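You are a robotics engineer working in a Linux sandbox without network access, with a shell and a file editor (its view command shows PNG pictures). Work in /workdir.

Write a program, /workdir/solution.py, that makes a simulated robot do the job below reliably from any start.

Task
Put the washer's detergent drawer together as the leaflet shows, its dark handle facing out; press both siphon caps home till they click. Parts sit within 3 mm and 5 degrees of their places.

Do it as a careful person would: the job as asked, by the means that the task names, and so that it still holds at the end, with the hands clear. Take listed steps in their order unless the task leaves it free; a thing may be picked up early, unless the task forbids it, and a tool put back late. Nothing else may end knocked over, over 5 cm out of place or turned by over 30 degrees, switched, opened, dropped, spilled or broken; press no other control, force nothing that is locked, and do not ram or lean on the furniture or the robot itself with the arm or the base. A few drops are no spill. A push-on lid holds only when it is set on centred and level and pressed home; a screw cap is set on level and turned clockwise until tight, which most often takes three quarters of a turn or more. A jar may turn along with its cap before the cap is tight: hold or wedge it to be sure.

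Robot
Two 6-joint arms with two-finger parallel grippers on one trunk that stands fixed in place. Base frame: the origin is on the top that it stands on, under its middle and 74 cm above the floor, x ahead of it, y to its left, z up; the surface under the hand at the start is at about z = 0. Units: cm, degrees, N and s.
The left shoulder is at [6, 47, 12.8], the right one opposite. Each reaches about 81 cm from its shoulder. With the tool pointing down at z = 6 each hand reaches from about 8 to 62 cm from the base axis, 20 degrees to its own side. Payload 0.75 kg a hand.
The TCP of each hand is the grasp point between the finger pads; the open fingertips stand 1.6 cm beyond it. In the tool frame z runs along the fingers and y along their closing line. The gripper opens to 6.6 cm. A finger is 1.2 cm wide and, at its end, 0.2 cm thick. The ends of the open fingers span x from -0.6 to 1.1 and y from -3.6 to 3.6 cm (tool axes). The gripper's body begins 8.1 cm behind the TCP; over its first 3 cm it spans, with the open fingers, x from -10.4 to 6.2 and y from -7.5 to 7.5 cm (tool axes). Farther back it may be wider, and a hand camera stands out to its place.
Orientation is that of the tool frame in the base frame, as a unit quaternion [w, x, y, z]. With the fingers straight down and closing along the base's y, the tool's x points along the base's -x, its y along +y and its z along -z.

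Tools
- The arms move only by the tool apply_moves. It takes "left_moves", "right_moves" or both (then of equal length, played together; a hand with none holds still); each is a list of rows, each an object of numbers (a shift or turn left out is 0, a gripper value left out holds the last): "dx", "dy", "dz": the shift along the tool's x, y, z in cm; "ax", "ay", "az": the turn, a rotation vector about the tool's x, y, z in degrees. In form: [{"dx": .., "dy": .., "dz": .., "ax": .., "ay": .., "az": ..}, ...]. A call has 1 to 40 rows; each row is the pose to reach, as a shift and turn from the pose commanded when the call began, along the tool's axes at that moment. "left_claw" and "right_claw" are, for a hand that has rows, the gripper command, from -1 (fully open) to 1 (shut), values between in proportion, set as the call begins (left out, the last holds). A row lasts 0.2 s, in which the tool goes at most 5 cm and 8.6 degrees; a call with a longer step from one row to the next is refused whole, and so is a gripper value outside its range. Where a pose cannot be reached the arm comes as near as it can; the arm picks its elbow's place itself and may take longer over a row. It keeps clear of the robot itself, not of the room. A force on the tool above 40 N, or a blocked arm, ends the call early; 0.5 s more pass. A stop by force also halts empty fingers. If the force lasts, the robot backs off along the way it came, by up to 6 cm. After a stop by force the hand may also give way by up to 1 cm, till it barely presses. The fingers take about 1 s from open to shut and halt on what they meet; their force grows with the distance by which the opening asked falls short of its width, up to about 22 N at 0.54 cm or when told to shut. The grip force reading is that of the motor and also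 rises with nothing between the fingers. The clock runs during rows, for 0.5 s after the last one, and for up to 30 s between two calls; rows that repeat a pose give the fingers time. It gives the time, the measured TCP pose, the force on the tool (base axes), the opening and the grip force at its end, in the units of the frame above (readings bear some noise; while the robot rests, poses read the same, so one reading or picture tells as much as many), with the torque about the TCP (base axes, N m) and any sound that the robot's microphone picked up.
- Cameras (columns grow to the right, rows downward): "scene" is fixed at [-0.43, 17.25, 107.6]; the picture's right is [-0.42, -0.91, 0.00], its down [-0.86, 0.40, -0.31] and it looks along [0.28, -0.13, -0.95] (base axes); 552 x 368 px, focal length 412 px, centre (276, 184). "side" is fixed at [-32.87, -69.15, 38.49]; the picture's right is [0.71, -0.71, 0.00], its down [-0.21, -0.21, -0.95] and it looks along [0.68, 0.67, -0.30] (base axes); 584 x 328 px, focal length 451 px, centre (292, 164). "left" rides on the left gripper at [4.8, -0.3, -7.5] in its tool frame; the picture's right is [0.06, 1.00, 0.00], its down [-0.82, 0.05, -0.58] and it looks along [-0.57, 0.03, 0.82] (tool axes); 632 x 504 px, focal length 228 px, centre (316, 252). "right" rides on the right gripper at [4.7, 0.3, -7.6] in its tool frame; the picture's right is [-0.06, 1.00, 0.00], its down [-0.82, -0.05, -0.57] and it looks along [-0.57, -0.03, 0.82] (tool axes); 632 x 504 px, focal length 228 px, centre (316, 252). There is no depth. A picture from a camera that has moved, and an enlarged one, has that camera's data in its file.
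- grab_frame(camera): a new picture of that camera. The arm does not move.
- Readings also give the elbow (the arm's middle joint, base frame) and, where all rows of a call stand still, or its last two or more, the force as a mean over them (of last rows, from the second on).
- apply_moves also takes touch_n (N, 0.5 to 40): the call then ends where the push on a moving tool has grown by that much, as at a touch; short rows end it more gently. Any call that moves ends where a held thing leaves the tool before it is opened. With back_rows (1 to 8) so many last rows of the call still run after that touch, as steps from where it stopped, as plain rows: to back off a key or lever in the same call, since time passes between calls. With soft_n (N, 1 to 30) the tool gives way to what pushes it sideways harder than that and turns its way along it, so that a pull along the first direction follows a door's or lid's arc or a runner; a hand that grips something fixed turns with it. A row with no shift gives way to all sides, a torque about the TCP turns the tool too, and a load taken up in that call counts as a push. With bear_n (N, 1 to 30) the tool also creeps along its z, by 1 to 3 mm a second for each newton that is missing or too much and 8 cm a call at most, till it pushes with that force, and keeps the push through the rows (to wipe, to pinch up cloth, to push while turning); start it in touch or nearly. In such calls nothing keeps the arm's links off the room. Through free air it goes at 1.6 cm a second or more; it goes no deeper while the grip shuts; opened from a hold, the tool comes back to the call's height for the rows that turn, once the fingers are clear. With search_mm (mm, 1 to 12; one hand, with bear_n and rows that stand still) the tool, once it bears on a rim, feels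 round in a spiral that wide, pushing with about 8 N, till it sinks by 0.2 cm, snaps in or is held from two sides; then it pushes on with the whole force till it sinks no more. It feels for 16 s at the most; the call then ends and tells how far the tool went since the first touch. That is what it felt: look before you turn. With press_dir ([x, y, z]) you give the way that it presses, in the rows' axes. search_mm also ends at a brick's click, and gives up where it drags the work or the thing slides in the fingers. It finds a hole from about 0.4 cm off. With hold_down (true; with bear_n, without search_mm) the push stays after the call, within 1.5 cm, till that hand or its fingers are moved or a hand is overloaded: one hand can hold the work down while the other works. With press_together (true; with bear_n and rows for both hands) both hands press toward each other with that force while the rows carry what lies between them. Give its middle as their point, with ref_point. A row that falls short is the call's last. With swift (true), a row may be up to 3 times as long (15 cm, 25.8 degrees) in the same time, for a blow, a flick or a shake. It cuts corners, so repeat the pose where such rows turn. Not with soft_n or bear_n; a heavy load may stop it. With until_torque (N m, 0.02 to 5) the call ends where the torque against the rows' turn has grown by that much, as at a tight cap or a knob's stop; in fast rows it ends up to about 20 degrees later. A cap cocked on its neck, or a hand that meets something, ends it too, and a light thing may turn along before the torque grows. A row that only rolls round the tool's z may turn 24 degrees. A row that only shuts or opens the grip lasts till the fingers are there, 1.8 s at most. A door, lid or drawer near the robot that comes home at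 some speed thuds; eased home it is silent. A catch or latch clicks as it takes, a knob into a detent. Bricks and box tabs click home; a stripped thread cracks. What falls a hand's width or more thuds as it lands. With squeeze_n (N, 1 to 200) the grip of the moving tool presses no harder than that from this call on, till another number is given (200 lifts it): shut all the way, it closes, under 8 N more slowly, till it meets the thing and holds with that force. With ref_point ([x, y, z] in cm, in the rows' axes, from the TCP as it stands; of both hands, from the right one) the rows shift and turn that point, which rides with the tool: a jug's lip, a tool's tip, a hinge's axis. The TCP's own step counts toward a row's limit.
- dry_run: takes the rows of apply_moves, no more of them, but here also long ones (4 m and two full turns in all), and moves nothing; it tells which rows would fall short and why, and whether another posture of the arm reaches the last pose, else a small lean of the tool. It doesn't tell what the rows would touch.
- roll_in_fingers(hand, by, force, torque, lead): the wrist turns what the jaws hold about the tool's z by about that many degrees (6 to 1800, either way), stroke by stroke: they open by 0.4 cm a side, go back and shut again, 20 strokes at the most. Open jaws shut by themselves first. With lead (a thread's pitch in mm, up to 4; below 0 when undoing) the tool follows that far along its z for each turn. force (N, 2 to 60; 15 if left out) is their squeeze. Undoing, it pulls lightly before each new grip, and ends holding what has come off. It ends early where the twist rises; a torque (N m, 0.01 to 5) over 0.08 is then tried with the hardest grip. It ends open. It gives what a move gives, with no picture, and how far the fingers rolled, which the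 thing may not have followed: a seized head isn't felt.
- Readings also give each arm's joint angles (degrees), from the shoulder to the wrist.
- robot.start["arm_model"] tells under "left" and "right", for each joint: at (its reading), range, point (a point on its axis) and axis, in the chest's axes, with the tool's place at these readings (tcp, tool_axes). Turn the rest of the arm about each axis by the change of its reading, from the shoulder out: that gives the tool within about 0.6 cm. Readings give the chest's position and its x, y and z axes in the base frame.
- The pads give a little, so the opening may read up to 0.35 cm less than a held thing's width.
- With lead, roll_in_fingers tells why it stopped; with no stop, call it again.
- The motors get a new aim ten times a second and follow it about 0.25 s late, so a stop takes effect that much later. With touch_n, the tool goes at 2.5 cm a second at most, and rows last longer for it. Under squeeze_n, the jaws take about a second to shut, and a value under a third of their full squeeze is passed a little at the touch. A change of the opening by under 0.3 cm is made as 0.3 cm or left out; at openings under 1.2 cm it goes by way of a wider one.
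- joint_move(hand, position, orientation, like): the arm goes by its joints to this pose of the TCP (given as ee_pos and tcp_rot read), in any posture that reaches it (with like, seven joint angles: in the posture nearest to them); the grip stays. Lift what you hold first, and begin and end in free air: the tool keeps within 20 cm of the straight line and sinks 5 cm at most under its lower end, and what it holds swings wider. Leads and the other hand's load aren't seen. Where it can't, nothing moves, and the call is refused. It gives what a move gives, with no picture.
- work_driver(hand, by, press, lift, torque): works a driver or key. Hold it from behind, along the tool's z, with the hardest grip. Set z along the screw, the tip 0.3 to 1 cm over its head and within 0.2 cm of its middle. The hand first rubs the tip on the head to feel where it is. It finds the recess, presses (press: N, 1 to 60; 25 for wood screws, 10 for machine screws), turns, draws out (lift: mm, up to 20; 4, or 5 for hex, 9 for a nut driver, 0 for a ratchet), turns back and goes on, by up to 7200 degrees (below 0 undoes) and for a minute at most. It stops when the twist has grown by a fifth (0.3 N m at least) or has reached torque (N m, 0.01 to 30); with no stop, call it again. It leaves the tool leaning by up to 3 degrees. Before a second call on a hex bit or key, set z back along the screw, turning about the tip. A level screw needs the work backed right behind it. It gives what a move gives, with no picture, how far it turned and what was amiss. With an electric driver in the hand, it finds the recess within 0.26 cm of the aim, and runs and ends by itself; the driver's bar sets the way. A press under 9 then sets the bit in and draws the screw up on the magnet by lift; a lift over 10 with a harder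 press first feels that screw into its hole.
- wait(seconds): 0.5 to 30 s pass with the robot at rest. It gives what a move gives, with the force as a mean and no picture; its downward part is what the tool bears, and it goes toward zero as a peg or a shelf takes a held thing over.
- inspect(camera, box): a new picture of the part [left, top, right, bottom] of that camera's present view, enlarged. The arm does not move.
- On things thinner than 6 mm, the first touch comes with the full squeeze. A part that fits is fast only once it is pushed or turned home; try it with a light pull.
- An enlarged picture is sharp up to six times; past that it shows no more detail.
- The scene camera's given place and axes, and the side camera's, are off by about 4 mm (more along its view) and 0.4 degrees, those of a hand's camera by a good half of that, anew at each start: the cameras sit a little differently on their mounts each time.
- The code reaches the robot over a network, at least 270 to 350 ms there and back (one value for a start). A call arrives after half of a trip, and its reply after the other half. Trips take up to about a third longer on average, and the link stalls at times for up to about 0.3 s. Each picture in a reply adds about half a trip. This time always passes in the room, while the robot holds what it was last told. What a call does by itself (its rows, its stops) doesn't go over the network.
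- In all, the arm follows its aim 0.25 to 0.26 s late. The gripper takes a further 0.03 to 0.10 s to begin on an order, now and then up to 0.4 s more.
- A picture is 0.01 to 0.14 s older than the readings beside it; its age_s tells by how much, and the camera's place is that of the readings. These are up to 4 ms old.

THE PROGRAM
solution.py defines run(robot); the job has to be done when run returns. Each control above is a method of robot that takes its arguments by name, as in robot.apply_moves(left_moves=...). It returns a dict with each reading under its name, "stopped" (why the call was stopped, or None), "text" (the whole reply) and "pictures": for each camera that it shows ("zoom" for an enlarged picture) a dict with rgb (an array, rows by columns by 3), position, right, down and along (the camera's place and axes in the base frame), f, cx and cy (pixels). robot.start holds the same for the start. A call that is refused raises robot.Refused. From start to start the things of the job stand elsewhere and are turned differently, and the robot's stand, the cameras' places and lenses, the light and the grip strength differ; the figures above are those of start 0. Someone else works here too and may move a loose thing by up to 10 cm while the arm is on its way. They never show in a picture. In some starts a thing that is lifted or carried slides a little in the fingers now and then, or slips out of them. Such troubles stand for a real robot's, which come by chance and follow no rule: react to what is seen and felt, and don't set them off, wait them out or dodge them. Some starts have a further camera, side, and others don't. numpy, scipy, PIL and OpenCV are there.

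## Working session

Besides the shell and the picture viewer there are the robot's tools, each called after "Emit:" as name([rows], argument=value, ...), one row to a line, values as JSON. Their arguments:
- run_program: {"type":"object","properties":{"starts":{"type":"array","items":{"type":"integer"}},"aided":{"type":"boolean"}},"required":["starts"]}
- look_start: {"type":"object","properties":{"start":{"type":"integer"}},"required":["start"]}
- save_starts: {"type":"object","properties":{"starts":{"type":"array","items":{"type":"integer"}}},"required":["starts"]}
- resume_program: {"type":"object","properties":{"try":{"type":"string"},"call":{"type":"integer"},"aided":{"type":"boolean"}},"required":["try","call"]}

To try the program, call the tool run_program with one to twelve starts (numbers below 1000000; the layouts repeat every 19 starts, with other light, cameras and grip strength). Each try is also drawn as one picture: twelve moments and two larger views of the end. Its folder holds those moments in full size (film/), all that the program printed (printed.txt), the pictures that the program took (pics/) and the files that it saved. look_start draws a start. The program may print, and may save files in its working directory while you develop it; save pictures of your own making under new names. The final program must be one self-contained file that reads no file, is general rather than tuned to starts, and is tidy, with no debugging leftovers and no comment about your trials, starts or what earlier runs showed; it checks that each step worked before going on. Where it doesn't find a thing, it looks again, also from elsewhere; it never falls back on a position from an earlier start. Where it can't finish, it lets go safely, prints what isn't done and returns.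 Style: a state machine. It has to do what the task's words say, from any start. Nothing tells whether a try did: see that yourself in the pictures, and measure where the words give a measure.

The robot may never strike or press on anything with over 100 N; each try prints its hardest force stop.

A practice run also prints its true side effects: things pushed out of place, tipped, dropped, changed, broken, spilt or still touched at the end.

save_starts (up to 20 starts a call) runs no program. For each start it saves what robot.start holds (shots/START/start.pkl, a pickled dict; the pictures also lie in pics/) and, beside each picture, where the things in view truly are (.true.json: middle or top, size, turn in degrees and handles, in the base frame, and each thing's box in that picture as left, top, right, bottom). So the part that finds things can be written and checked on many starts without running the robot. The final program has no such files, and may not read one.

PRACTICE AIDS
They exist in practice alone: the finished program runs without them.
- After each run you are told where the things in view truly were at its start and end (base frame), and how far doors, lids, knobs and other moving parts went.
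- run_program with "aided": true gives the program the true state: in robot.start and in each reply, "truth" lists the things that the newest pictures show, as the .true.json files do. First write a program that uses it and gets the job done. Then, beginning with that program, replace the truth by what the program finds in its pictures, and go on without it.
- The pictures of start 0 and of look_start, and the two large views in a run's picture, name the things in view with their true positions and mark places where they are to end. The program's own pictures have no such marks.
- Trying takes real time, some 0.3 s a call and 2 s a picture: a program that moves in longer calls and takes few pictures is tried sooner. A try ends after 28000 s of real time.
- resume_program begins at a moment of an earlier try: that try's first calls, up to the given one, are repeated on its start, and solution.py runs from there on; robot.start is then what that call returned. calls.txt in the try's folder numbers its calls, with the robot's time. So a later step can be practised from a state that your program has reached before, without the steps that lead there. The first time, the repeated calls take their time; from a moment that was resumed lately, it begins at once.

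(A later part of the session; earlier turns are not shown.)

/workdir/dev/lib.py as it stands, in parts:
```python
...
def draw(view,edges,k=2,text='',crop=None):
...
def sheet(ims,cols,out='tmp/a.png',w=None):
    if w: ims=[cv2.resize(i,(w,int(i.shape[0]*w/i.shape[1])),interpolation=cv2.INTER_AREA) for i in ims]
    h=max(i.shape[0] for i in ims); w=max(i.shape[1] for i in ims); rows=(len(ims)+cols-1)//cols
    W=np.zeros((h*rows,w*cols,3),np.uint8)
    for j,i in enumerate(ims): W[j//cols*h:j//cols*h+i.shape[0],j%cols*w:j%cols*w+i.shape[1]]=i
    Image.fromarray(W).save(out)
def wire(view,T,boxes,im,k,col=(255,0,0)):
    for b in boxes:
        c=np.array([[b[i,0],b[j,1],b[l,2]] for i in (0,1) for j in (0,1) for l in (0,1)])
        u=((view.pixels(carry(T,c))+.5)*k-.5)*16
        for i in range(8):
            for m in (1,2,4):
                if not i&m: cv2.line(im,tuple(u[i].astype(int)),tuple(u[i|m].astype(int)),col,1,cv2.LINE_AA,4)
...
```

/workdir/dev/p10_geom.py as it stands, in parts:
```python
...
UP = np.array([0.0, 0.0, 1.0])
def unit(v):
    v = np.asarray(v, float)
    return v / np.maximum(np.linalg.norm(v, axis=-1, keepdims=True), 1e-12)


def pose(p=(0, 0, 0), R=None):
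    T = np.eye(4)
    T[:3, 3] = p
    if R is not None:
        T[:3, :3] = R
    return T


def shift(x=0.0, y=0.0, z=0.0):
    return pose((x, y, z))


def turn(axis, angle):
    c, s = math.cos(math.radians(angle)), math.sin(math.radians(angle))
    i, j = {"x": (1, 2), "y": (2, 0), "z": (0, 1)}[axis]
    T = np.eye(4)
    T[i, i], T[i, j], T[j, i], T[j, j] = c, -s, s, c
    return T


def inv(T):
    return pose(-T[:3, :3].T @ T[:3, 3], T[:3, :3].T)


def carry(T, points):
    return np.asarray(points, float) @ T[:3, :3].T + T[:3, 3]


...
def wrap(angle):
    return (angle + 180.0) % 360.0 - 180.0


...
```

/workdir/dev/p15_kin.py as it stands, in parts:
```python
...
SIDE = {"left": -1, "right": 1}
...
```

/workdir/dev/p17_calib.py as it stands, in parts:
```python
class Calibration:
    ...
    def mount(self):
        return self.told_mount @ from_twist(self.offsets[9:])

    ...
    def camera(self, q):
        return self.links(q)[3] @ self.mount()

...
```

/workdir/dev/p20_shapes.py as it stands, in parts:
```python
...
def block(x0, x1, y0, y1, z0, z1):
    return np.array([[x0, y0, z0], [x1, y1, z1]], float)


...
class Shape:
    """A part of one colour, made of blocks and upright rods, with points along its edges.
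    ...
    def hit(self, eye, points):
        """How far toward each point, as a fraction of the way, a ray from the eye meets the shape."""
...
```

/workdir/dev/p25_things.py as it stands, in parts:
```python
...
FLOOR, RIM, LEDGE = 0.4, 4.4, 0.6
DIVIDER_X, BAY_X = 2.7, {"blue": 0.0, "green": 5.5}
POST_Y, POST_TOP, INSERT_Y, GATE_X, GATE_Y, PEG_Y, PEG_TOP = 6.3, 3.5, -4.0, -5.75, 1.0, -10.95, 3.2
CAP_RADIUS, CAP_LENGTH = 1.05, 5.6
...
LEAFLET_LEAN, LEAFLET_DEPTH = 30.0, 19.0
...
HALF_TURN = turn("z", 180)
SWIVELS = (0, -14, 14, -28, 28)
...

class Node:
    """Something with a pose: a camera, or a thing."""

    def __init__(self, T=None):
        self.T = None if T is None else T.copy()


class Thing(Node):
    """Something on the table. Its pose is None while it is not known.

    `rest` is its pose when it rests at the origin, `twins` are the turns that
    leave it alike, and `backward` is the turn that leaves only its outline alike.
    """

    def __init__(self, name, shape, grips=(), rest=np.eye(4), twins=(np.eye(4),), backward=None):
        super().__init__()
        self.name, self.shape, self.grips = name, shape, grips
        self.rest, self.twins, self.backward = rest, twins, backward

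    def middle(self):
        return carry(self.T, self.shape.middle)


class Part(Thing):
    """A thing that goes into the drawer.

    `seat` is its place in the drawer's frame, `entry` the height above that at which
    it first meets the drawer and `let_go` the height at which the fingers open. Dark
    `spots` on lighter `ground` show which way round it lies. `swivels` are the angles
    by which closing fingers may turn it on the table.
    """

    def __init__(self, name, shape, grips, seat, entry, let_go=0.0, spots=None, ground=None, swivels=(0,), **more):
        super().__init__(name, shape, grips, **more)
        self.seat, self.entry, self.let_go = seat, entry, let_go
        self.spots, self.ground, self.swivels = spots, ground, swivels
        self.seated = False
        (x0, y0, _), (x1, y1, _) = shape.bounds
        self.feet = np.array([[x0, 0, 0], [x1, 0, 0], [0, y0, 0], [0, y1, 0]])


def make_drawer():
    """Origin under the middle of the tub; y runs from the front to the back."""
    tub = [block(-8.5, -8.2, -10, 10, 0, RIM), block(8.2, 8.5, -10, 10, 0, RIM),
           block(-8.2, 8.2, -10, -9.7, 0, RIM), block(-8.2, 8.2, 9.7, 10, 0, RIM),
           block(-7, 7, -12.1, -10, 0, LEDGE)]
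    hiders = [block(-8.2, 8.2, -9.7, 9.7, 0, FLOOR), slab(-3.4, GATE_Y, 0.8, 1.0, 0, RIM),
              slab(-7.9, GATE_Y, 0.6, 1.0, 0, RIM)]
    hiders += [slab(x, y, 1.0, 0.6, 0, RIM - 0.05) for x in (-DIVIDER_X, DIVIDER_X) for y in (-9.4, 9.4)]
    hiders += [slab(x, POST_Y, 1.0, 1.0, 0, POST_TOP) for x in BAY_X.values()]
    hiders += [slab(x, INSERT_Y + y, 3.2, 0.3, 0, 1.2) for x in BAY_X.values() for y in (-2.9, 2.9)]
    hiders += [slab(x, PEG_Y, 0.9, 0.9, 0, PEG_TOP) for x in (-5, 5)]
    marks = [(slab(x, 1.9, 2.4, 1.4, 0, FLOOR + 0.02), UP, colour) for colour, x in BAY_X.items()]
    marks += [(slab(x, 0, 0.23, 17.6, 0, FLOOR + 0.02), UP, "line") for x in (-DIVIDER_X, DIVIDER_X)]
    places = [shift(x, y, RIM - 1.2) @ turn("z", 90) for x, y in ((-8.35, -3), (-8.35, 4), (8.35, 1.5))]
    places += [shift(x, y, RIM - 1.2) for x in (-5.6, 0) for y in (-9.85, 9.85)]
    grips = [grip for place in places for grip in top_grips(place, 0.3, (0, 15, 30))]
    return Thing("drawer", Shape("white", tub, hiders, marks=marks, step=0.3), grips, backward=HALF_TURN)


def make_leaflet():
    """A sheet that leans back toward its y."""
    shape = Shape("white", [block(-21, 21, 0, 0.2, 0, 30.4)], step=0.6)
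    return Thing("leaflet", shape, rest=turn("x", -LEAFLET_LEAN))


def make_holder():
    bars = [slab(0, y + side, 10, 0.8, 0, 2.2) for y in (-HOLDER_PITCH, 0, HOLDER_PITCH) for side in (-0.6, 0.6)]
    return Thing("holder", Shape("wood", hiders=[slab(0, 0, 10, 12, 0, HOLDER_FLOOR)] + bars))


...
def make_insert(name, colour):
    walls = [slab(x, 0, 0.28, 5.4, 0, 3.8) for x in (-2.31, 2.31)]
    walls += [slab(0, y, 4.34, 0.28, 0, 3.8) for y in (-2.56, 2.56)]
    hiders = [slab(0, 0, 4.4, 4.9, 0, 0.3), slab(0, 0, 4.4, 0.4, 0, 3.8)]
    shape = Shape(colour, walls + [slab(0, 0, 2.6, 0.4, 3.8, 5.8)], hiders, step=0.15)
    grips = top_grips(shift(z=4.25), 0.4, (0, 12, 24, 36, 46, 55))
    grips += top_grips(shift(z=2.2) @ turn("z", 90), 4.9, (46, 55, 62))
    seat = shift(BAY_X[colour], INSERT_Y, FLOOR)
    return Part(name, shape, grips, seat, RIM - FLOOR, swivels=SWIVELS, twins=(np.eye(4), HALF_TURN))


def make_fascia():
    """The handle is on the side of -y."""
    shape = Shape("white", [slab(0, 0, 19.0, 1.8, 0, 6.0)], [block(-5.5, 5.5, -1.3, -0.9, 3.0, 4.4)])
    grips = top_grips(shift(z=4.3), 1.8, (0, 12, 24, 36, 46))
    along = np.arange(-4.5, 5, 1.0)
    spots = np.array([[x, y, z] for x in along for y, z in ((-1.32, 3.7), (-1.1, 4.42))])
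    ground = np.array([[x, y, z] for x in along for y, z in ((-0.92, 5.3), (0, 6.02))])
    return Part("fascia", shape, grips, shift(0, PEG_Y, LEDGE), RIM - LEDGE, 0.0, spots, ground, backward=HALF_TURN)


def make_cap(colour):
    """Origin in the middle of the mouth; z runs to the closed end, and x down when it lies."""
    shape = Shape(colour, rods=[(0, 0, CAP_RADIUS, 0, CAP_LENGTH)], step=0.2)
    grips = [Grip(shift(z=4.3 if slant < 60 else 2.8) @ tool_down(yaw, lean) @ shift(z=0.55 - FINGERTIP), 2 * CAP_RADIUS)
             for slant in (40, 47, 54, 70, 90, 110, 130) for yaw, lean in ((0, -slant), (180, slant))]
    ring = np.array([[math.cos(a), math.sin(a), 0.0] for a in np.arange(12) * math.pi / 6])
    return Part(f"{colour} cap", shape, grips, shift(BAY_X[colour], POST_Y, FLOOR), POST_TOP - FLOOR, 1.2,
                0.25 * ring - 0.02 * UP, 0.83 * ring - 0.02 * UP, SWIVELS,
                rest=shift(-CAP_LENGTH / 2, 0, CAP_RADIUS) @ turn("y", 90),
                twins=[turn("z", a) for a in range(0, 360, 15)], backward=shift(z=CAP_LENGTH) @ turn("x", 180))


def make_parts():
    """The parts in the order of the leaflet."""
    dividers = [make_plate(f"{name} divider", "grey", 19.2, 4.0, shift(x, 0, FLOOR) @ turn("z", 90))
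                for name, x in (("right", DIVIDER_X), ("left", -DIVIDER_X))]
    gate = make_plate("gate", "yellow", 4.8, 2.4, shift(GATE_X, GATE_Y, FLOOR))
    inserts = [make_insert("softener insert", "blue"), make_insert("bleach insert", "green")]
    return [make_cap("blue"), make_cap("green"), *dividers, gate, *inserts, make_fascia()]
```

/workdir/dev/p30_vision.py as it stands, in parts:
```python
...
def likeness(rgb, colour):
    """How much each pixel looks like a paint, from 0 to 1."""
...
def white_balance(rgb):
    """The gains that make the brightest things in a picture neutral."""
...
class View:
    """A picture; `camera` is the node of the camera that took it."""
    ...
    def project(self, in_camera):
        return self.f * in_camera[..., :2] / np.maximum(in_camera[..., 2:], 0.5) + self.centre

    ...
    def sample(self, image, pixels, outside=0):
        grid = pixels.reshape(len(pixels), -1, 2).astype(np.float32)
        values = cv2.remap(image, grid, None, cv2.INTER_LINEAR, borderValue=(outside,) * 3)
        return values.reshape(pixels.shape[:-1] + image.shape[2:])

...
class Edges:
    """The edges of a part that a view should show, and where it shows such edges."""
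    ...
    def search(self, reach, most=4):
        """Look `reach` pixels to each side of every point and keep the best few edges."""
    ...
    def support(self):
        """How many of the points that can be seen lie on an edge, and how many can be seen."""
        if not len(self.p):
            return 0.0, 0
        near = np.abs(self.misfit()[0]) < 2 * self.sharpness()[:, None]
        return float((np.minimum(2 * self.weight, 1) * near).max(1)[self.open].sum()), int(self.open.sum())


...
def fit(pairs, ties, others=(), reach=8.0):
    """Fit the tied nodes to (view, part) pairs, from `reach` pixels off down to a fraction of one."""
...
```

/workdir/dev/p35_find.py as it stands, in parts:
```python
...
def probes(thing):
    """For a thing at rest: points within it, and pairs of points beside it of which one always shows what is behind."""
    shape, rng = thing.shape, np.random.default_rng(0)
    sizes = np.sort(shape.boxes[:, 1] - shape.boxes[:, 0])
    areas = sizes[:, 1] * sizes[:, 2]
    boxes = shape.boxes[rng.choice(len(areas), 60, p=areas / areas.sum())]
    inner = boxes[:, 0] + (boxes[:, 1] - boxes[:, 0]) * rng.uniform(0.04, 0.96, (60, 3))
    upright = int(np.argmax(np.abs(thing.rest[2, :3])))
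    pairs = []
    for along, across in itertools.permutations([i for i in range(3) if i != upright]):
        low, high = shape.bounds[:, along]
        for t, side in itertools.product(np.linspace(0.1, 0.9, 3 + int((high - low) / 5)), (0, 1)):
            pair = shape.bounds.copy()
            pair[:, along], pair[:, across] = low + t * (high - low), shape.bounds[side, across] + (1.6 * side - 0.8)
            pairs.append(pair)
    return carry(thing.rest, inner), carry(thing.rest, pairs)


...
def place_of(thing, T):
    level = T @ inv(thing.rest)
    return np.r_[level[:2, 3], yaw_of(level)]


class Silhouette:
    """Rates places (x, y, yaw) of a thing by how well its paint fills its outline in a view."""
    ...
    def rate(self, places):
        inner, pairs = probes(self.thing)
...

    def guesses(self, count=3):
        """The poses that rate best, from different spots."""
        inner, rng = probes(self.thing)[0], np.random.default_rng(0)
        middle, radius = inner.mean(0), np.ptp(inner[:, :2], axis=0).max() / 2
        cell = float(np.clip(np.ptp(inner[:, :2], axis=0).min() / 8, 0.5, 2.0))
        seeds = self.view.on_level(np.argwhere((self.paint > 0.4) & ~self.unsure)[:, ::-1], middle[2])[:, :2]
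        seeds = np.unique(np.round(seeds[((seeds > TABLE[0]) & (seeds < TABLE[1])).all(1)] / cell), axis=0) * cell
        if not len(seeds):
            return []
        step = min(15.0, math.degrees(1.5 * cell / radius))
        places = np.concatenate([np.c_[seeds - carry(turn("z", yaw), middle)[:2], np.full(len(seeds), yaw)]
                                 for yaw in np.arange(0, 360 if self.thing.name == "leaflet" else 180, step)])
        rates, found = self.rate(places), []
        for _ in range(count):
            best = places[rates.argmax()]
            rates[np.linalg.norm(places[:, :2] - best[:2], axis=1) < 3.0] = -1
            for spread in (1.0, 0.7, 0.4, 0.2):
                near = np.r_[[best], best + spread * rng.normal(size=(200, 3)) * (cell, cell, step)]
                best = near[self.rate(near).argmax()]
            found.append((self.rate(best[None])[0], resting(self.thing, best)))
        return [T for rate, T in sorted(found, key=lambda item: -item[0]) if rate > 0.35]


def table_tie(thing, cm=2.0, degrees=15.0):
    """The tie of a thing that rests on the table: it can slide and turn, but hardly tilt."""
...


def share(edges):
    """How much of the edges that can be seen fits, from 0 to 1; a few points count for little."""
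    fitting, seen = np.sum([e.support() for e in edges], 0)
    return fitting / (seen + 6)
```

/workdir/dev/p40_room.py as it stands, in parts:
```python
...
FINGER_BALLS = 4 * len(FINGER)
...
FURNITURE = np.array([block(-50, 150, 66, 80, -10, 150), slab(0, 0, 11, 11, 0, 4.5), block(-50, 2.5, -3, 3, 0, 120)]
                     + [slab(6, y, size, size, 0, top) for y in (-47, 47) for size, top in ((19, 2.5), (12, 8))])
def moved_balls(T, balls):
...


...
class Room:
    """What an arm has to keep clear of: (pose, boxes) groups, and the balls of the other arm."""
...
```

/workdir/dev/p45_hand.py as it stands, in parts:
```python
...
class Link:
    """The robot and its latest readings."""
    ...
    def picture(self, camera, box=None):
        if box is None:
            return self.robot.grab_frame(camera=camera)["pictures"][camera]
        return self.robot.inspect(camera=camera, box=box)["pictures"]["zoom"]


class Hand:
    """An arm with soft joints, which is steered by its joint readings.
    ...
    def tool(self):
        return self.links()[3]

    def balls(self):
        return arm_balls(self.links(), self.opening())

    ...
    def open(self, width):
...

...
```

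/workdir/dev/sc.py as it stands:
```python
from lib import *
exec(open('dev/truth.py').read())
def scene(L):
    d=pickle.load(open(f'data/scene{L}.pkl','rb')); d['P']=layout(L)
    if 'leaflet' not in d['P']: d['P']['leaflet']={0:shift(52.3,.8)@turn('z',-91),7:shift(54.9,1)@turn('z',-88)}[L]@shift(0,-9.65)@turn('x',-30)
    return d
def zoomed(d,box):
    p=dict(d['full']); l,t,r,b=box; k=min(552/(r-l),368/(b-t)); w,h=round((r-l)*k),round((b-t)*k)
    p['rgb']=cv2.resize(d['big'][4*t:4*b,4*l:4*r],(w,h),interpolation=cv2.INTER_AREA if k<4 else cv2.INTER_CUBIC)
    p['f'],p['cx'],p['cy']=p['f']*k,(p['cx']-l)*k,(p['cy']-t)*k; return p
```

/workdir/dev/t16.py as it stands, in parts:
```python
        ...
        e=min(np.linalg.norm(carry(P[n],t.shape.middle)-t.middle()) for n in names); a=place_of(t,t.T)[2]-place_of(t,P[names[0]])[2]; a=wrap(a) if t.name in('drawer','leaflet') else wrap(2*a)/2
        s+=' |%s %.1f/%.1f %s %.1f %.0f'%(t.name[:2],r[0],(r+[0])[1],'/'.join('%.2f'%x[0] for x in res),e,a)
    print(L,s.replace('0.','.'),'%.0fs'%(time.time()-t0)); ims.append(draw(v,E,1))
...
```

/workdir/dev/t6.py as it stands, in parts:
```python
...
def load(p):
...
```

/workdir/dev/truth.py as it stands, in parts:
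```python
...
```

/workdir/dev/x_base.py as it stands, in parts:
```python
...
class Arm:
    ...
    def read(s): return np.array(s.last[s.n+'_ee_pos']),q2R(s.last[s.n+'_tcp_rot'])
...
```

```bash
cd /workdir && python - <<'E'
s=open('dev/p35_find.py').read()
s=s.replace('''    upright = int(np.argmax(np.abs(thing.rest[2, :3])))
''','''    upright = int(np.argmax(np.abs(thing.rest[2, :3]) / np.ptp(shape.bounds, axis=0)))
''')
s=s.replace('''np.linspace(0.1, 0.9, 3 + int((high - low) / 5))''','''np.linspace(0.05, 0.95, 3 + int((high - low) / 4))''')
s=s.replace('''for yaw in np.arange(0, 360 if self.thing.name == "leaflet" else 180, step)])''','''for yaw in np.arange(*self.thing.yaws, step)])''')
s=s.replace('''def share(edges):
    """How much of the edges that can be seen fits, from 0 to 1; a few points count for little."""
    fitting, seen = np.sum([e.support() for e in edges], 0)
    return fitting / (seen + 6)
''','''def share(edges):
    """How much of the edges that can be seen fits, from 0 to 1; a few points count for little."""
    fitting, seen = np.sum([e.support() for e in edges], 0)
    return fitting / (seen + 6)


def best_fit(pairs, starts, make_ties, others, reach):
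    """Fit from each start, a list of (node, pose), till one fits well; keeps the best and returns its share."""
    results = []
    for start in starts:
        for node, T in start:
            node.T = T
        ties = make_ties()
        edges, covariance = fit(pairs, ties, others, reach)
        results.append((share(edges), covariance, [(tie.node, tie.node.T) for tie in ties]))
        if results[-1][0] > 0.9:
            break
    quality, covariance, poses = max(results, key=lambda result: result[0])
    for node, T in poses:
        node.T = T
    return quality, covariance


def facing(view, part, others):
    """1 if the part lies the way round it is thought to, -1 if the other way, and 0 if the view does not tell."""
    for sign, T in ((1, part.T), (-1, part.T @ part.backward)):
        eye = view.camera.T[:3, 3]
        if unit(carry(inv(T), eye) - part.spots.mean(0)) @ part.front < 0.35:
            continue
        levels = []
        for points in (carry(T, part.spots), carry(T, part.ground)):
            pixels = view.pixels(points)[None]
            seen = (view.sample(view.blind, pixels, outside=1)[0] < 0.05) & in_sight(eye, points, others, part)
            levels.append(np.median(view.sample(view.soft, pixels)[0].max(1)[seen]) if seen.mean() > 0.4 else np.nan)
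        ratio = levels[0] / levels[1]
        return sign if ratio < 0.62 else -sign if ratio > 0.8 else 0
    return 0


def in_sight(eye, points, things, but=None):
    """Which points no thing hides from an eye."""
    seen = np.ones(len(points), bool)
    for thing in things:
        if thing is not but:
            seen &= thing.shape.hit(carry(inv(thing.T), eye), carry(inv(thing.T), points)) > 1
    return seen
''')
open('dev/p35_find.py','w').write(s)

s=open('dev/p25_things.py').read()
s=s.replace('''    `rest` is its pose when it rests at the origin, `twins` are the turns that
    leave it alike, and `backward` is the turn that leaves only its outline alike.
    """

    def __init__(self, name, shape, grips=(), rest=np.eye(4), twins=(np.eye(4),), backward=None):
        super().__init__()
        self.name, self.shape, self.grips = name, shape, grips
        self.rest, self.twins, self.backward = rest, twins, backward
''','''    `rest` is its pose when it rests at the origin, `twins` are the turns that leave it
    alike, and `lookalikes` the moves that leave its outline much alike. It is sought
    within the range of `yaws`.
    """

    def __init__(self, name, shape, grips=(), rest=np.eye(4), twins=(np.eye(4),), lookalikes=(), yaws=(0, 180)):
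        super().__init__()
        self.name, self.shape, self.grips = name, shape, grips
        self.rest, self.twins, self.lookalikes, self.yaws = rest, twins, lookalikes, yaws
        self.radius = np.linalg.norm(np.ptp(shape.bounds, axis=0)) / 2
''')
s=s.replace('''    it first meets the drawer and `let_go` the height at which the fingers open. Dark
    `spots` on lighter `ground` show which way round it lies. `swivels` are the angles
    by which closing fingers may turn it on the table.
    """

    def __init__(self, name, shape, grips, seat, entry, let_go=0.0, spots=None, ground=None, swivels=(0,), **more):
        super().__init__(name, shape, grips, **more)
        self.seat, self.entry, self.let_go = seat, entry, let_go
        self.spots, self.ground, self.swivels = spots, ground, swivels
        self.seated = False
''','''    it first meets the drawer and `let_go` the height at which the fingers open.
    `swivels` are the angles by which closing fingers may turn it on the table.
    """

    def __init__(self, name, shape, grips, seat, entry, let_go=0.0, swivels=(0,), face=None, **more):
        super().__init__(name, shape, grips, **more)
        self.seat, self.entry, self.let_go, self.swivels, self.face = seat, entry, let_go, swivels, face
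        self.seated = self.examined = False
''')
s=s.replace('''class Node:
''','''# The side that tells which way round a part lies: its normal, dark spots on lighter ground, and the turn that hides it.
Face = collections.namedtuple("Face", "normal spots ground backward")


class Node:
''')
s=s.replace('''    return Thing("drawer", Shape("white", tub, hiders, marks=marks, step=0.3), grips, backward=HALF_TURN)''','''    lookalikes = [shift(y=-1.0), HALF_TURN, shift(y=-1.0) @ HALF_TURN, shift(y=-2.1) @ HALF_TURN]
    return Thing("drawer", Shape("white", tub, hiders, marks=marks, step=0.3), grips, lookalikes=lookalikes, yaws=(0, 360))''')
s=s.replace('''    return Thing("leaflet", shape, rest=turn("x", -LEAFLET_LEAN))''','''    return Thing("leaflet", shape, rest=turn("x", -LEAFLET_LEAN), yaws=(-135, -45))''')
s=s.replace('''swivels=SWIVELS, twins=(np.eye(4), HALF_TURN))''','''swivels=SWIVELS, twins=(np.eye(4), HALF_TURN),
                lookalikes=[turn("z", 90)])''')
s=s.replace('''    spots = np.array([[x, y, z] for x in along for y, z in ((-1.32, 3.7), (-1.1, 4.42))])
    ground = np.array([[x, y, z] for x in along for y, z in ((-0.92, 5.3), (0, 6.02))])
    return Part("fascia", shape, grips, shift(0, PEG_Y, LEDGE), RIM - LEDGE, 0.0, spots, ground, backward=HALF_TURN)''','''    spots, ground = (np.array([[x, y, z] for x in along]) for y, z in ((-1.2, 3.9), (-0.92, 5.4)))
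    face = Face(np.array([0, -1.0, 0]), spots, ground, HALF_TURN)
    return Part("fascia", shape, grips, shift(0, PEG_Y, LEDGE), RIM - LEDGE, face=face)''')
s=s.replace('''    return Part(f"{colour} cap", shape, grips, shift(BAY_X[colour], POST_Y, FLOOR), POST_TOP - FLOOR, 1.2,
                0.25 * ring - 0.02 * UP, 0.83 * ring - 0.02 * UP, SWIVELS,
                rest=shift(-CAP_LENGTH / 2, 0, CAP_RADIUS) @ turn("y", 90),
                twins=[turn("z", a) for a in range(0, 360, 15)], backward=shift(z=CAP_LENGTH) @ turn("x", 180))''','''    face = Face(-UP, 0.25 * ring, 0.83 * ring, shift(z=CAP_LENGTH) @ turn("x", 180))
    return Part(f"{colour} cap", shape, grips, shift(BAY_X[colour], POST_Y, FLOOR), POST_TOP - FLOOR, 1.2, SWIVELS, face,
                rest=shift(-CAP_LENGTH / 2, 0, CAP_RADIUS) @ turn("y", 90), twins=[turn("z", a) for a in range(0, 360, 15)])''')
open('dev/p25_things.py','w').write(s)
s=open('dev/p35_find.py').read()
s=s.replace('part.T @ part.backward','part.T @ part.face.backward').replace('part.spots','part.face.spots').replace('part.ground','part.face.ground').replace('part.front','part.face.normal')
open('dev/p35_find.py','w').write(s)
E
cat > dev/p60_world.py <<'E'
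# ----------------------------------------------------------------------------
# What is known of the table, and the looks that keep it up to date
# ----------------------------------------------------------------------------

GOOD_FIT = 0.62


def globe(middle, radius):
    """Points that span a ball."""
    return middle + radius * np.r_[np.eye(3), -np.eye(3), unit(list(itertools.product((-1, 1), repeat=3)))]


class World:
    """The hands, and the things where they were last seen."""

    def __init__(self, robot):
        self.link = Link(robot)
        self.hands = [Hand(self.link, side) for side in SIDE]
        self.drawer, self.leaflet, self.holder, self.parts = make_drawer(), make_leaflet(), make_holder(), make_parts()
        self.things = [self.leaflet, self.drawer, self.holder] + self.parts
        self.gate = next(part for part in self.parts if part.name == "gate")
        self.lenses = {name: View(picture) for name, picture in robot.start["pictures"].items()}
        self.gains = {"scene": white_balance(self.lenses["scene"].rgb)}

    def other(self, hand):
        return next(other for other in self.hands if other is not hand)

    def known(self, *but):
        return [thing for thing in self.things if thing.T is not None and thing not in but]

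    def room(self, *but, beside=None):
        """The room without these things and what the hands hold; with the other arm, if it is for the hand `beside`."""
        held = [hand.load for hand in self.hands]
        groups = [(np.eye(4), FURNITURE)] + [(thing.T, thing.shape.boxes) for thing in self.known(*but, *held)]
        if self.leaflet.T is not None:
            groups.append((self.leaflet.T @ inv(self.leaflet.rest), [block(-21, 21, LEAFLET_DEPTH - 4, 40, 0, 26)]))
            wall = self.leaflet.T[0, 3] + LEAFLET_DEPTH
            groups.append((np.eye(4), [block(wall, wall + 20, -99, 99, -9, 150)]))
        if beside is None:
            return Room(groups)
        other = self.other(beside)
        if other.load is not None:
            groups.append((other.load.T, other.load.shape.boxes))
        return Room(groups, other.balls())

    def view(self, hand=None, around=None):
        """A picture from a hand's camera or else the scene's, enlarged around these points if any are given."""
        name = hand.side if hand else "scene"
        lens, box = self.lenses[name], None
        if around is not None:
            c = carry(inv(hand.camera() if hand else lens.told), around)
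            u = np.clip(lens.project(c), 0, lens.size)
            part = max((np.ptp(u, axis=0) / lens.size).max(), 1 / 6, lens.f / max(c[:, 2].mean(), 1.0) / 40)
            if part < 0.9:
                corner = np.clip((u.min(0) + u.max(0) - part * lens.size) / 2, 0, (1 - part) * lens.size)
                box = [int(round(v)) for v in (*corner, *(corner + part * lens.size))]
        picture = self.link.picture(name, box)
        view = View(picture, Node(hand.camera()) if hand else None, self.gains.get(name, 1.0))
        view.blind = self._arms_in(view, hand)
        return view

    def _arms_in(self, view, own):
        """Where the arms hide the table. The fingers' outline is taken from their dark paint."""
        arms, fingers = np.zeros((2,) + view.blind.shape, np.float32)
        for hand in self.hands:
            balls = moved_balls(inv(view.camera.T), hand.balls()[:FINGER_BALLS if hand is own else None])
            for index, (x, y, z, r) in enumerate(balls):
                if z > r + 1:
                    u, size = view.project(np.array([x, y, z])), view.f * (r + 0.6) * math.sqrt(x * x + y * y + z * z) / z ** 2
                    cv2.circle(fingers if index < FINGER_BALLS else arms, (int(u[0]), int(u[1])), int(size), 1.0, -1)
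        dark = cv2.morphologyEx((likeness(view.soft, "dark") > 0.6).astype(np.float32), cv2.MORPH_OPEN, np.ones((3, 3)))
        return np.maximum(arms, fingers * cv2.dilate(dark, np.ones((5, 5))))

    def follow(self, thing, was):
        """Move along what stands in a thing, or what it stands in."""
        if thing is self.drawer and was is not None:
            for part in self.parts:
                if part.seated:
                    part.T = thing.T @ inv(was) @ part.T
        if thing is self.gate and not thing.seated:
            self.holder.T = thing.T @ inv(thing.rest)

    def confirm(self, thing, T, hand=None, doubtful=True):
        """Look closely at whether a thing rests near T, and if so keep its exact pose."""
        was = thing.T
        view = self.view(hand, globe(carry(T, thing.shape.middle), thing.radius + 1.5))
        scale = view.f / np.linalg.norm(T[:3, 3] - view.camera.T[:3, 3])
        starts = [[(thing, T @ move)] for move in [np.eye(4), *(thing.lookalikes if doubtful else ())]]
        reach = scale * (0.6 + thing.radius / 20)
        quality, _ = best_fit([(view, thing)], starts, lambda: [table_tie(thing)], self.known(), reach)
        if quality < (0.4 if thing is self.leaflet else GOOD_FIT):
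            thing.T = was
            return False
        self.follow(thing, was)
        return True

    def seek(self, thing, view, hand=None):
        """Look for a thing anywhere in a view."""
        others = self.known(*(part for part in self.parts if part.seated and thing is self.drawer))
        if any(self.confirm(thing, T, hand) for T in Silhouette(view, thing, others).guesses()):
            thing.examined = False
            return True
        return False

    def survey(self, wanted=()):
        """Check with the scene camera where everything is, `wanted` things closely. Returns what it cannot find."""
        view = self.view()
        loose = [part for part in self.parts if not part.seated and all(hand.load is not part for hand in self.hands)]
        things = [self.leaflet, self.drawer] + sorted(loose, key=lambda part: (part.shape.colour == "grey", -part.radius))
        lost = {}
        for thing in things:
            if thing.T is None:
                lost[thing] = None
            elif thing in wanted or Silhouette(view, thing, self.known()).rate(place_of(thing, thing.T)[None])[0] < 0.3:
                if thing is not self.leaflet and not self.confirm(thing, thing.T, doubtful=False):
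                    lost[thing] = thing.middle()
        for thing in lost:
            if thing is not self.drawer:
                thing.T = None
        missing = []
        for thing, near in lost.items():
            if thing.shape.colour == "grey" and self.holder.T is not None:
                near = self.holder.middle()
            found = near is not None and self.seek(thing, self.view(around=globe(near, thing.radius + 8)))
            if not found and not self.seek(thing, view):
                missing.append(thing)
        return missing
E
python - <<'E'
s=open('/workdir/dev/p45_hand.py').read()
s=s.replace('''    def balls(self):
''','''    def camera(self):
        return self.tool() @ self.calibration.mount()

    def balls(self):
''')
open('/workdir/dev/p45_hand.py','w').write(s)
E
cat > dev/t17.py <<'E'
from sc import *
class Fake:
    def __init__(s,d,L):
        s.d=d; s.n=0; s.start=dict(d['reply']); st=pickle.load(open(f'shots/{L}/start.pkl','rb'))
        s.start['pictures']=dict(st['pictures'],scene=d['full'])
    def grab_frame(s,camera): s.n+=1; return dict(s.start,pictures={'scene':s.d['full']})
    def inspect(s,camera,box): s.n+=1; return dict(s.start,pictures={'zoom':zoomed(s.d,box)})
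_bf=best_fit
def best_fit(pairs,*a):
    q=_bf(pairs,*a); Q.append('%s%.2f'%(pairs[0][1].name[:2],q[0])); return q
ims=[]
for L in eval(sys.argv[1]):
    d=scene(L); P=d['P']; t0=time.time(); r=Fake(d,L); w=World(r); Q=[]; miss=w.survey(); s=''
    for t in w.known(w.holder):
        names=[n for n in P if 'divider' in n] if 'divider' in t.name else [t.name]
        e=min(np.linalg.norm(carry(P[n],t.shape.middle)-t.middle()) for n in names); a=place_of(t,t.T)[2]-place_of(t,P[names[0]])[2]; a=wrap(a) if t.name in('drawer','leaflet') else wrap(2*a)/2
        if e>2 or abs(a)>2 or t.name=='leaflet': s+=' %s %.1f %.0f'%(t.name,e,a)
    print(L,' '.join(Q).replace('0.','.'),[m.name for m in miss],s,r.n,'%.0fs'%(time.time()-t0))
    v=w.view(around=globe(w.leaflet.middle(),26)) if w.leaflet.T is not None else w.view(); ims.append(draw(v,[Edges(v,t).search(4) for t in w.known(w.holder)],1))
sheet(ims[:8],4,w=470)
E
python dev/t17.py "range(19)"
```

```text
0  ['softener insert']  leaflet 0.8 0 15 2s
1  []  leaflet 46.0 -3 14 2s
2  ['green cap']  leaflet 3.3 -13 17 1s
3  []  leaflet 2.8 -1 13 1s
4  []  leaflet 3.2 -10 13 1s
5  []  leaflet 2.6 1 13 1s
6  []  leaflet 1.4 -5 blue cap 0.7 -90 13 1s
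7  []  leaflet 2.1 -0 13 2s
8  ['fascia']  leaflet 1.3 -8 15 1s
9  []  leaflet 2.4 -4 13 1s
10  []  leaflet 1.3 0 13 1s
11  ['leaflet']  15 2s
12  []  leaflet 2.7 0 13 1s
13  []  leaflet 2.3 1 14 1s
14  []  leaflet 1.7 -0 14 1s
15  []  leaflet 1.7 0 13 1s
16  ['leaflet']  15 2s
17  []  leaflet 3.5 -12 13 1s
18  []  leaflet 0.8 0 13 2s
```

```bash
cd /workdir && sed -i 's/^ims=\[\]/import lib; lib.best_fit=best_fit\nims=[]/' dev/t17.py && cat > dev/t18.py <<'E'
from sc import *
ims=[]
for L in (0,1,4,6,10,16,13,11):
    d=scene(L); v=View(zoomed(d,[0,0,552,368])); t=make_leaflet(); t.T=d['P']['leaflet']
    u=v.pixels(carry(t.T,t.shape.corners)); box=np.r_[u.min(0)-25,u.max(0)+25].clip(0,[552,368,552,368]).astype(int); z=View(zoomed(d,box))
    im=np.ascontiguousarray(z.rgb.astype(np.uint8)); wire(z,t.T,t.shape.boxes,im,1); ims.append(im)
sheet(ims,4,w=470)
print([t for t in json.load(open('shots/1/pics/000_side.true.json'))['things'] if 'leaf' in t['name']],[t for t in json.load(open('shots/1/pics/000_left.true.json'))['things'] if 'leaf' in t['name']])
E
python dev/t18.py
```

```text
[{'name': 'leaflet', 'centre': [48.6, 7.3, 13.3], 'size': [42.0, 19.3, 26.5], 'yaw': -88.0, 'tilt': 0, 'foot_top_z': [0.0, 26.5], 'box': [427, 72, 548, 268]}] [{'name': 'leaflet', 'centre': [48.6, 7.3, 13.3], 'size': [42.0, 19.3, 26.5], 'yaw': -88.0, 'tilt': 0, 'foot_top_z': [0.0, 26.5], 'box': [0, 91, 170, 247]}]
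```

View /workdir/tmp/a.png

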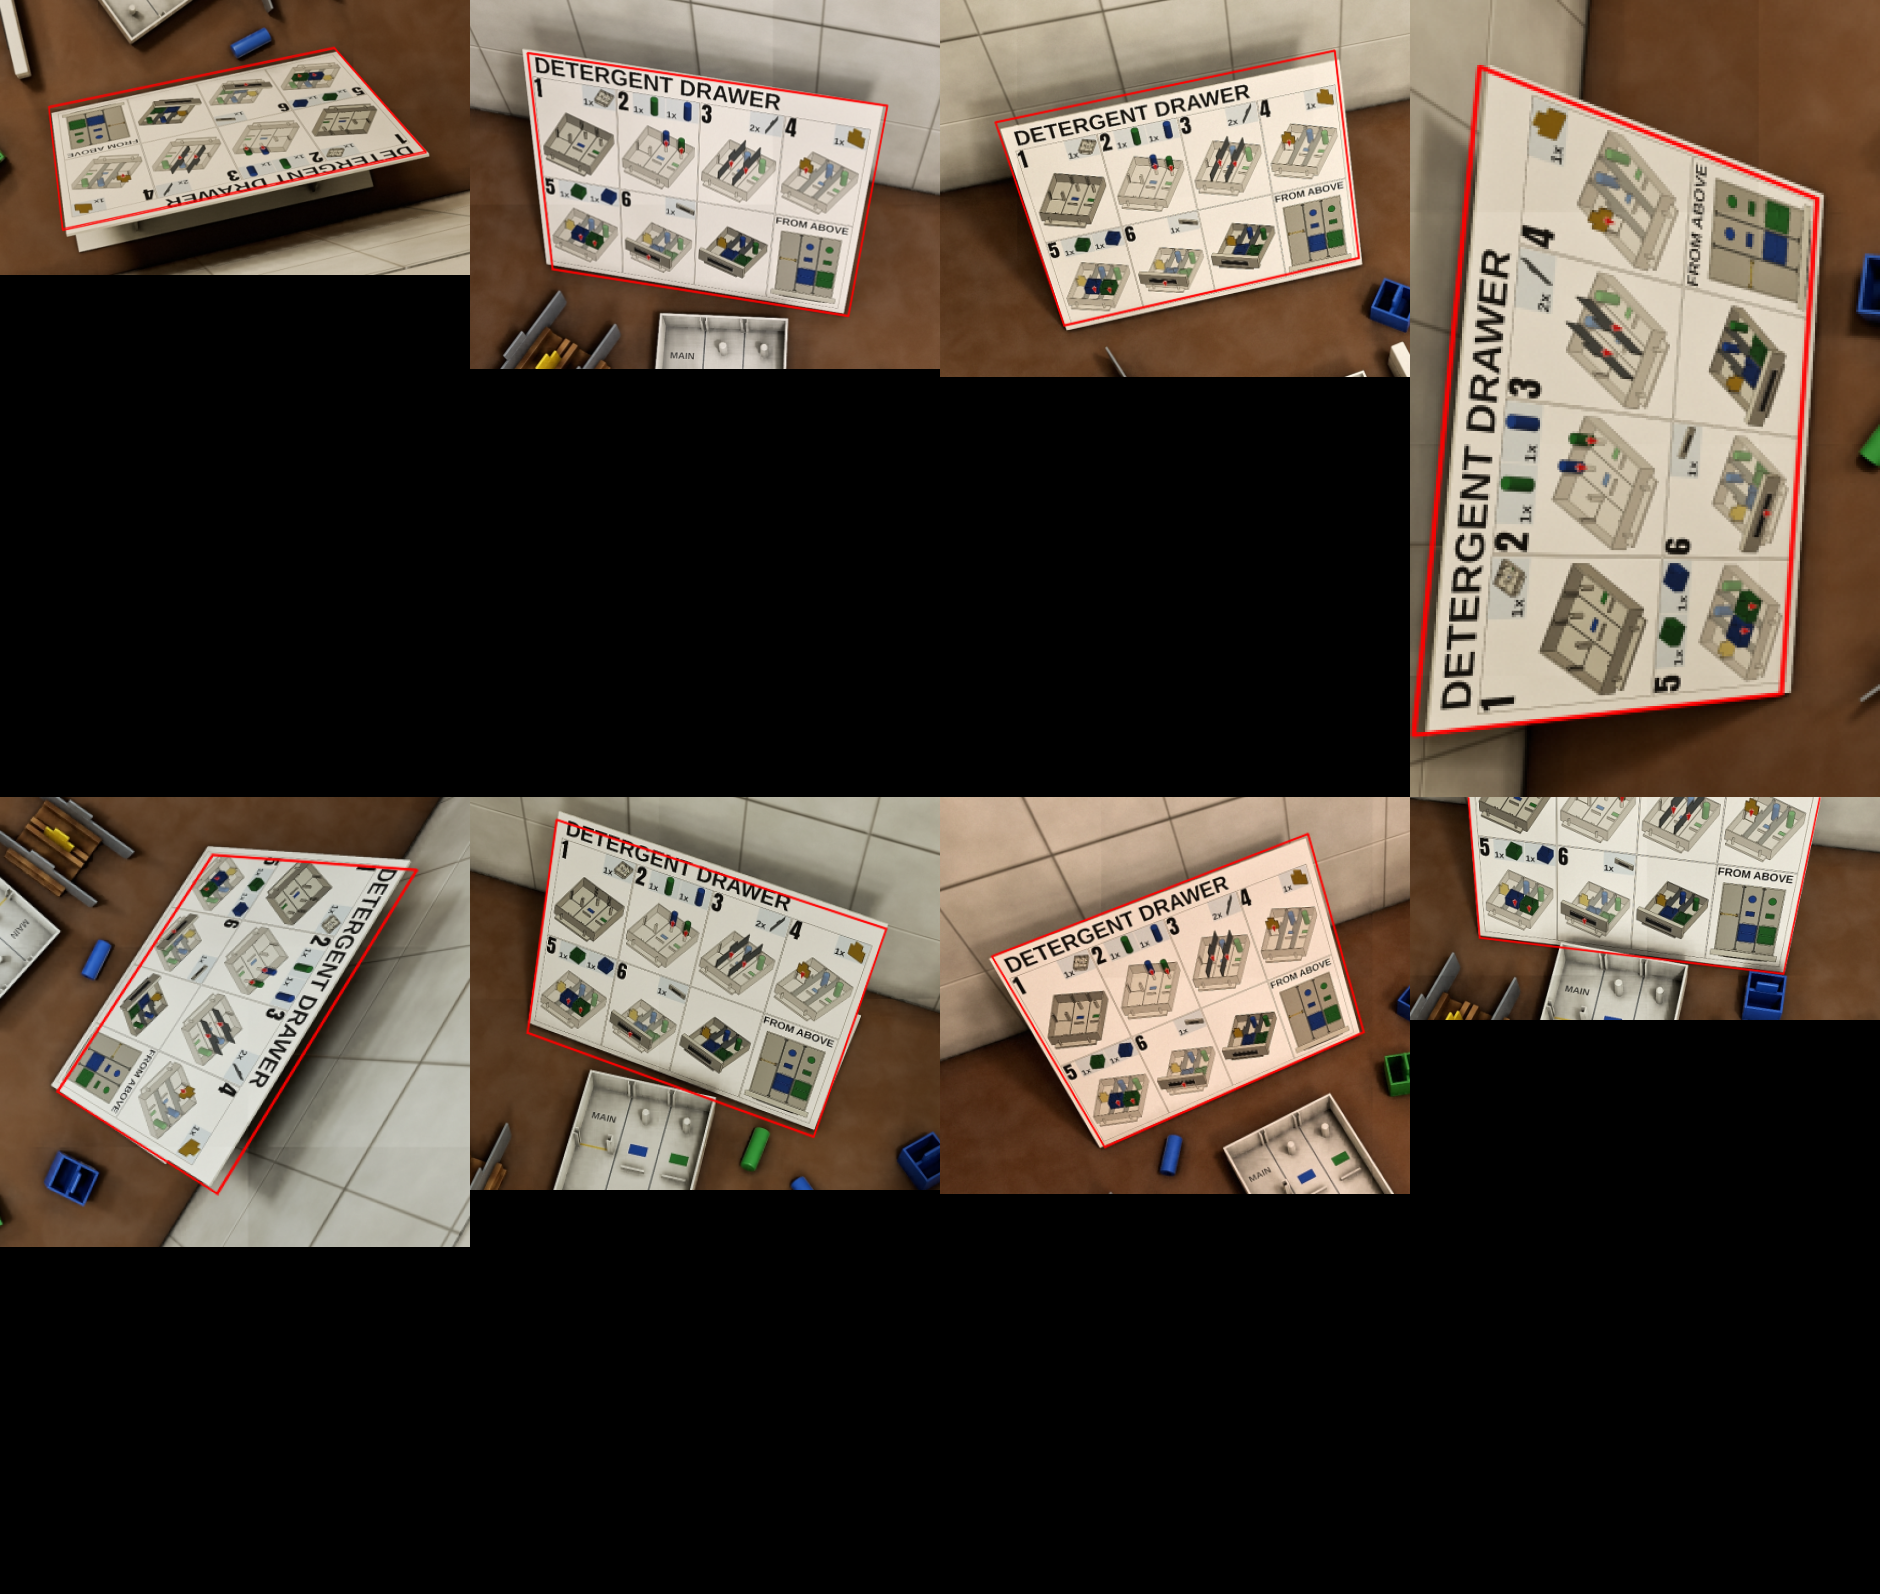

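```bash
cd /workdir && python - <<'E'
s=open('dev/p35_find.py').read()
s=s.replace('''    boxes = shape.boxes[rng.choice(len(areas), 60, p=areas / areas.sum())]
    inner = boxes[:, 0] + (boxes[:, 1] - boxes[:, 0]) * rng.uniform(0.04, 0.96, (60, 3))
''','''    boxes = shape.boxes[rng.choice(len(areas), 100, p=areas / areas.sum())]
    spread = rng.uniform(0.1, 0.9, (100, 3)) if shape.rods else rng.beta(0.4, 0.4, (100, 3))
    inner = boxes[:, 0] + (boxes[:, 1] - boxes[:, 0]) * spread
''')
s=s.replace('''3 + int((high - low) / 4))''','''3 + int((high - low) / 3))''').replace("(1.6 * side - 0.8)","(1.4 * side - 0.7)")
s=s.replace('''    return carry(thing.rest, inner), carry(thing.rest, pairs)
''','''    # Higher up, a wall may be behind the thing.
    pairs = carry(thing.rest, pairs)
    return carry(thing.rest, inner), pairs[pairs[:, 0, 2] < 11]
''')
s=s.replace("for spread in (1.0, 0.7, 0.4, 0.2):","for spread in (1.0, 0.7, 0.5, 0.3, 0.15):")
open('dev/p35_find.py','w').write(s)
s=open('dev/p60_world.py').read()
s=s.replace('''        if quality < (0.4 if thing is self.leaflet else GOOD_FIT):''','''        if quality < GOOD_FIT:''')
s=s.replace('''        if any(self.confirm(thing, T, hand) for T in Silhouette(view, thing, others).guesses()):
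            thing.examined = False
            return True
        return False
''','''        guesses = Silhouette(view, thing, others).guesses()
        if thing is self.leaflet and guesses:
            thing.T = guesses[0]
            return True
        thing.examined = False
        return any(self.confirm(thing, T, hand) for T in guesses)
''')
open('dev/p60_world.py','w').write(s)
E
python dev/t17.py "range(19)"
```

```text
0 dr.90 fa.86 so.40 so.23 so.28 bl.97 ga.69 bl.94 gr.95 ri.94 le.96 ['softener insert']  leaflet 0.6 0 drawer 3.1 180 14 2s
1 dr.99 fa.83 so.95 bl.80 ga.77 bl.89 gr.97 ri.97 le.96 []  leaflet 0.7 -0 12 3s
2 dr.97 fa.68 so.87 bl.92 ga.92 bl.88 gr.88 ri.94 le.92 []  leaflet 0.1 -0 12 1s
3 dr.95 fa.94 so.95 bl.96 ga.77 bl.94 gr.97 ri.95 le.96 []  leaflet 1.8 -1 12 2s
4 dr.98 fa.76 so.94 bl.92 ga.93 bl.94 gr.92 ri.94 le.94 []  leaflet 1.1 -1 12 2s
5 dr.99 fa.78 so.94 bl.81 ga.73 bl.83 gr.84 ri.95 le.97 []  leaflet 1.5 0 12 2s
6 dr.99 fa.74 so.96 bl.97 ga.88 bl.88 gr.92 ri.93 le.93 []  leaflet 0.8 -0 blue cap 0.7 -90 12 2s
7 dr.90 fa.97 so.81 bl.93 ga.77 bl.83 gr.92 ri.95 le.97 []  leaflet 0.2 -1 12 2s
8 dr.89 fa.10 fa.78 so.95 bl.92 ga.94 bl.96 gr.95 ri.94 le.86 []  leaflet 3.6 -10 13 1s
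9 dr.99 fa.98 so.87 bl.94 ga.78 bl.96 gr.96 ri.97 le.97 []  leaflet 0.4 -1 12 2s
10 dr.91 fa.79 so.89 bl.97 ga.69 bl.92 gr.88 ri.96 le.96 []  leaflet 1.7 0 12 2s
11 dr.19 dr.12 dr.12 fa.94 so.15 so.20 so.01 bl.95 ga.76 bl.88 gr.24 gr.61 gr.25 ri.97 le.97 ['drawer', 'softener insert', 'green cap']  leaflet 22.7 65 18 3s
12 dr.92 fa.97 so.85 bl.96 ga.76 bl.97 gr.95 ri.95 le.97 []  leaflet 2.0 -5 12 2s
13 dr.93 fa.89 so.96 bl.86 ga.70 bl.97 gr.93 ri.97 le.96 []  leaflet 0.4 -1 12 1s
14 dr.98 fa.70 so.95 bl.79 ga.88 bl.96 gr.96 ri.93 le.93 []  leaflet 0.8 -1 12 1s
15 dr.93 fa.95 so.90 bl.91 ga.77 bl.95 gr.82 ri.97 le.97 []  leaflet 0.3 -1 12 2s
16 dr.99 fa.97 so.97 bl.98 ga.77 bl.97 gr.97 ri.97 le.96 []  leaflet 18.1 0 12 2s
17 dr.99 fa.83 so.95 bl.89 ga.95 bl.96 gr.92 ri.94 le.95 []  leaflet 0.8 -1 12 2s
18 dr.97 fa.92 so.83 bl.93 ga.72 bl.84 gr.81 ri.97 le.97 []  leaflet 0.7 0 12 2s
```

```bash
cd /workdir && python - <<'E'
s=open('dev/p35_find.py').read()
s=s.replace('''    boxes = shape.boxes[rng.choice(len(areas), 100, p=areas / areas.sum())]
    spread = rng.uniform(0.1, 0.9, (100, 3)) if shape.rods else rng.beta(0.4, 0.4, (100, 3))
    inner = boxes[:, 0] + (boxes[:, 1] - boxes[:, 0]) * spread
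''','''    boxes = shape.boxes[rng.choice(len(areas), 300, p=areas / areas.sum())]
    spread = rng.uniform(0.1, 0.9, (300, 3)) if shape.rods else rng.beta(0.35, 0.35, (300, 3))
    inner = carry(thing.rest, boxes[:, 0] + (boxes[:, 1] - boxes[:, 0]) * spread)
''')
s=s.replace('''    return carry(thing.rest, inner), pairs[pairs[:, 0, 2] < 11]''','''    return inner[inner[:, 2] < 11][:100], pairs[pairs[:, 0, 2] < 11]''')
s=s.replace('''def best_fit(pairs, starts, make_ties, others, reach):
    """Fit from each start, a list of (node, pose), till one fits well; keeps the best and returns its share."""''','''def best_fit(pairs, starts, make_ties, others, reach, enough=1.0):
    """Fit from each start, a list of (node, pose), till a share is `enough`; keeps the best and returns its share."""''')
s=s.replace("if results[-1][0] > 0.9:","if results[-1][0] > enough:")
open('dev/p35_find.py','w').write(s)
s=open('dev/p60_world.py').read()
s=s.replace("things = [self.leaflet, self.drawer] + sorted","things = [self.drawer, self.leaflet] + sorted")
open('dev/p60_world.py','w').write(s)
s=open('dev/t17.py').read()
s=s.replace("def best_fit(pairs,*a):\n    q=_bf(pairs,*a); Q.append('%s%.2f'%(pairs[0][1].name[:2],q[0])); return q","def best_fit(pairs,*a):\n    q=_bf(pairs,*a); Q.append('%s%.2f'%(pairs[0][1].name[:2],q[0]))\n    if q[0]<0.72 or (L==0 and 'dr' in Q[-1]): ims.append(draw(pairs[0][0],[Edges(*pairs[0],a[2]).search(4)],1,f'{L} {Q[-1]}'))\n    return q")
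s=s[:s.index("    v=w.view(around")]+"sheet(ims[:12],4,w=470)\n"
s=s.replace("or t.name=='leaflet'","")
open('dev/t17.py','w').write(s)
E
python dev/t17.py "range(19)"
```

```text
0 dr.99 fa.87 so.23 so.41 so.19 bl.97 ga.69 bl.94 gr.94 ri.94 le.96 ['softener insert']  14 3s
1 dr.98 fa.83 so.94 bl.80 ga.77 bl.90 gr.97 ri.97 le.96 []  12 4s
2 dr.97 fa.68 so.87 bl.92 ga.92 bl.89 gr.87 ri.94 le.92 []  12 2s
3 dr.95 fa.94 so.95 bl.96 ga.77 bl.94 gr.97 ri.95 le.96 []  12 3s
4 dr.98 fa.76 so.94 bl.46 bl.92 ga.93 bl.92 gr.92 ri.94 le.94 []  13 3s
5 dr.99 fa.79 so.94 bl.81 ga.73 bl.83 gr.84 ri.95 le.97 []  12 2s
6 dr.99 fa.75 so.96 bl.96 ga.88 bl.88 gr.93 ri.93 le.93 []  blue cap 0.7 -90 12 2s
7 dr.90 fa.97 so.81 bl.93 ga.77 bl.85 gr.92 ri.95 le.97 []  12 3s
8 dr.89 fa.76 so.95 bl.93 ga.94 bl.96 gr.97 ri.94 le.86 []  12 2s
9 dr.99 fa.98 so.87 bl.94 ga.78 bl.96 gr.96 ri.97 le.97 []  12 2s
10 dr.91 fa.79 so.88 bl.97 ga.69 bl.93 gr.89 ri.96 le.96 []  12 3s
11 dr.98 fa.94 so.95 bl.95 ga.76 bl.87 gr.97 ri.97 le.97 []  12 2s
12 dr.93 fa.97 so.85 bl.96 ga.76 bl.97 gr.96 ri.95 le.97 []  12 2s
13 dr.93 fa.89 so.96 bl.86 ga.69 bl.96 gr.93 ri.97 le.96 []  12 2s
14 dr.98 fa.70 so.95 bl.79 ga.03 bl.96 gr.97 ri.93 le.93 ['gate']  10 3s
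15 dr.93 fa.95 so.91 bl.91 ga.77 bl.95 gr.81 ri.97 le.97 []  12 3s
16 dr.99 fa.97 so.96 bl.98 ga.77 bl.97 gr.97 ri.97 le.96 []  12 2s
17 dr.99 fa.83 so.95 bl.89 ga.95 bl.96 gr.92 ri.94 le.95 []  12 2s
18 dr.97 fa.92 so.83 bl.92 ga.72 bl.84 gr.81 ri.97 le.97 []  12 3s
```

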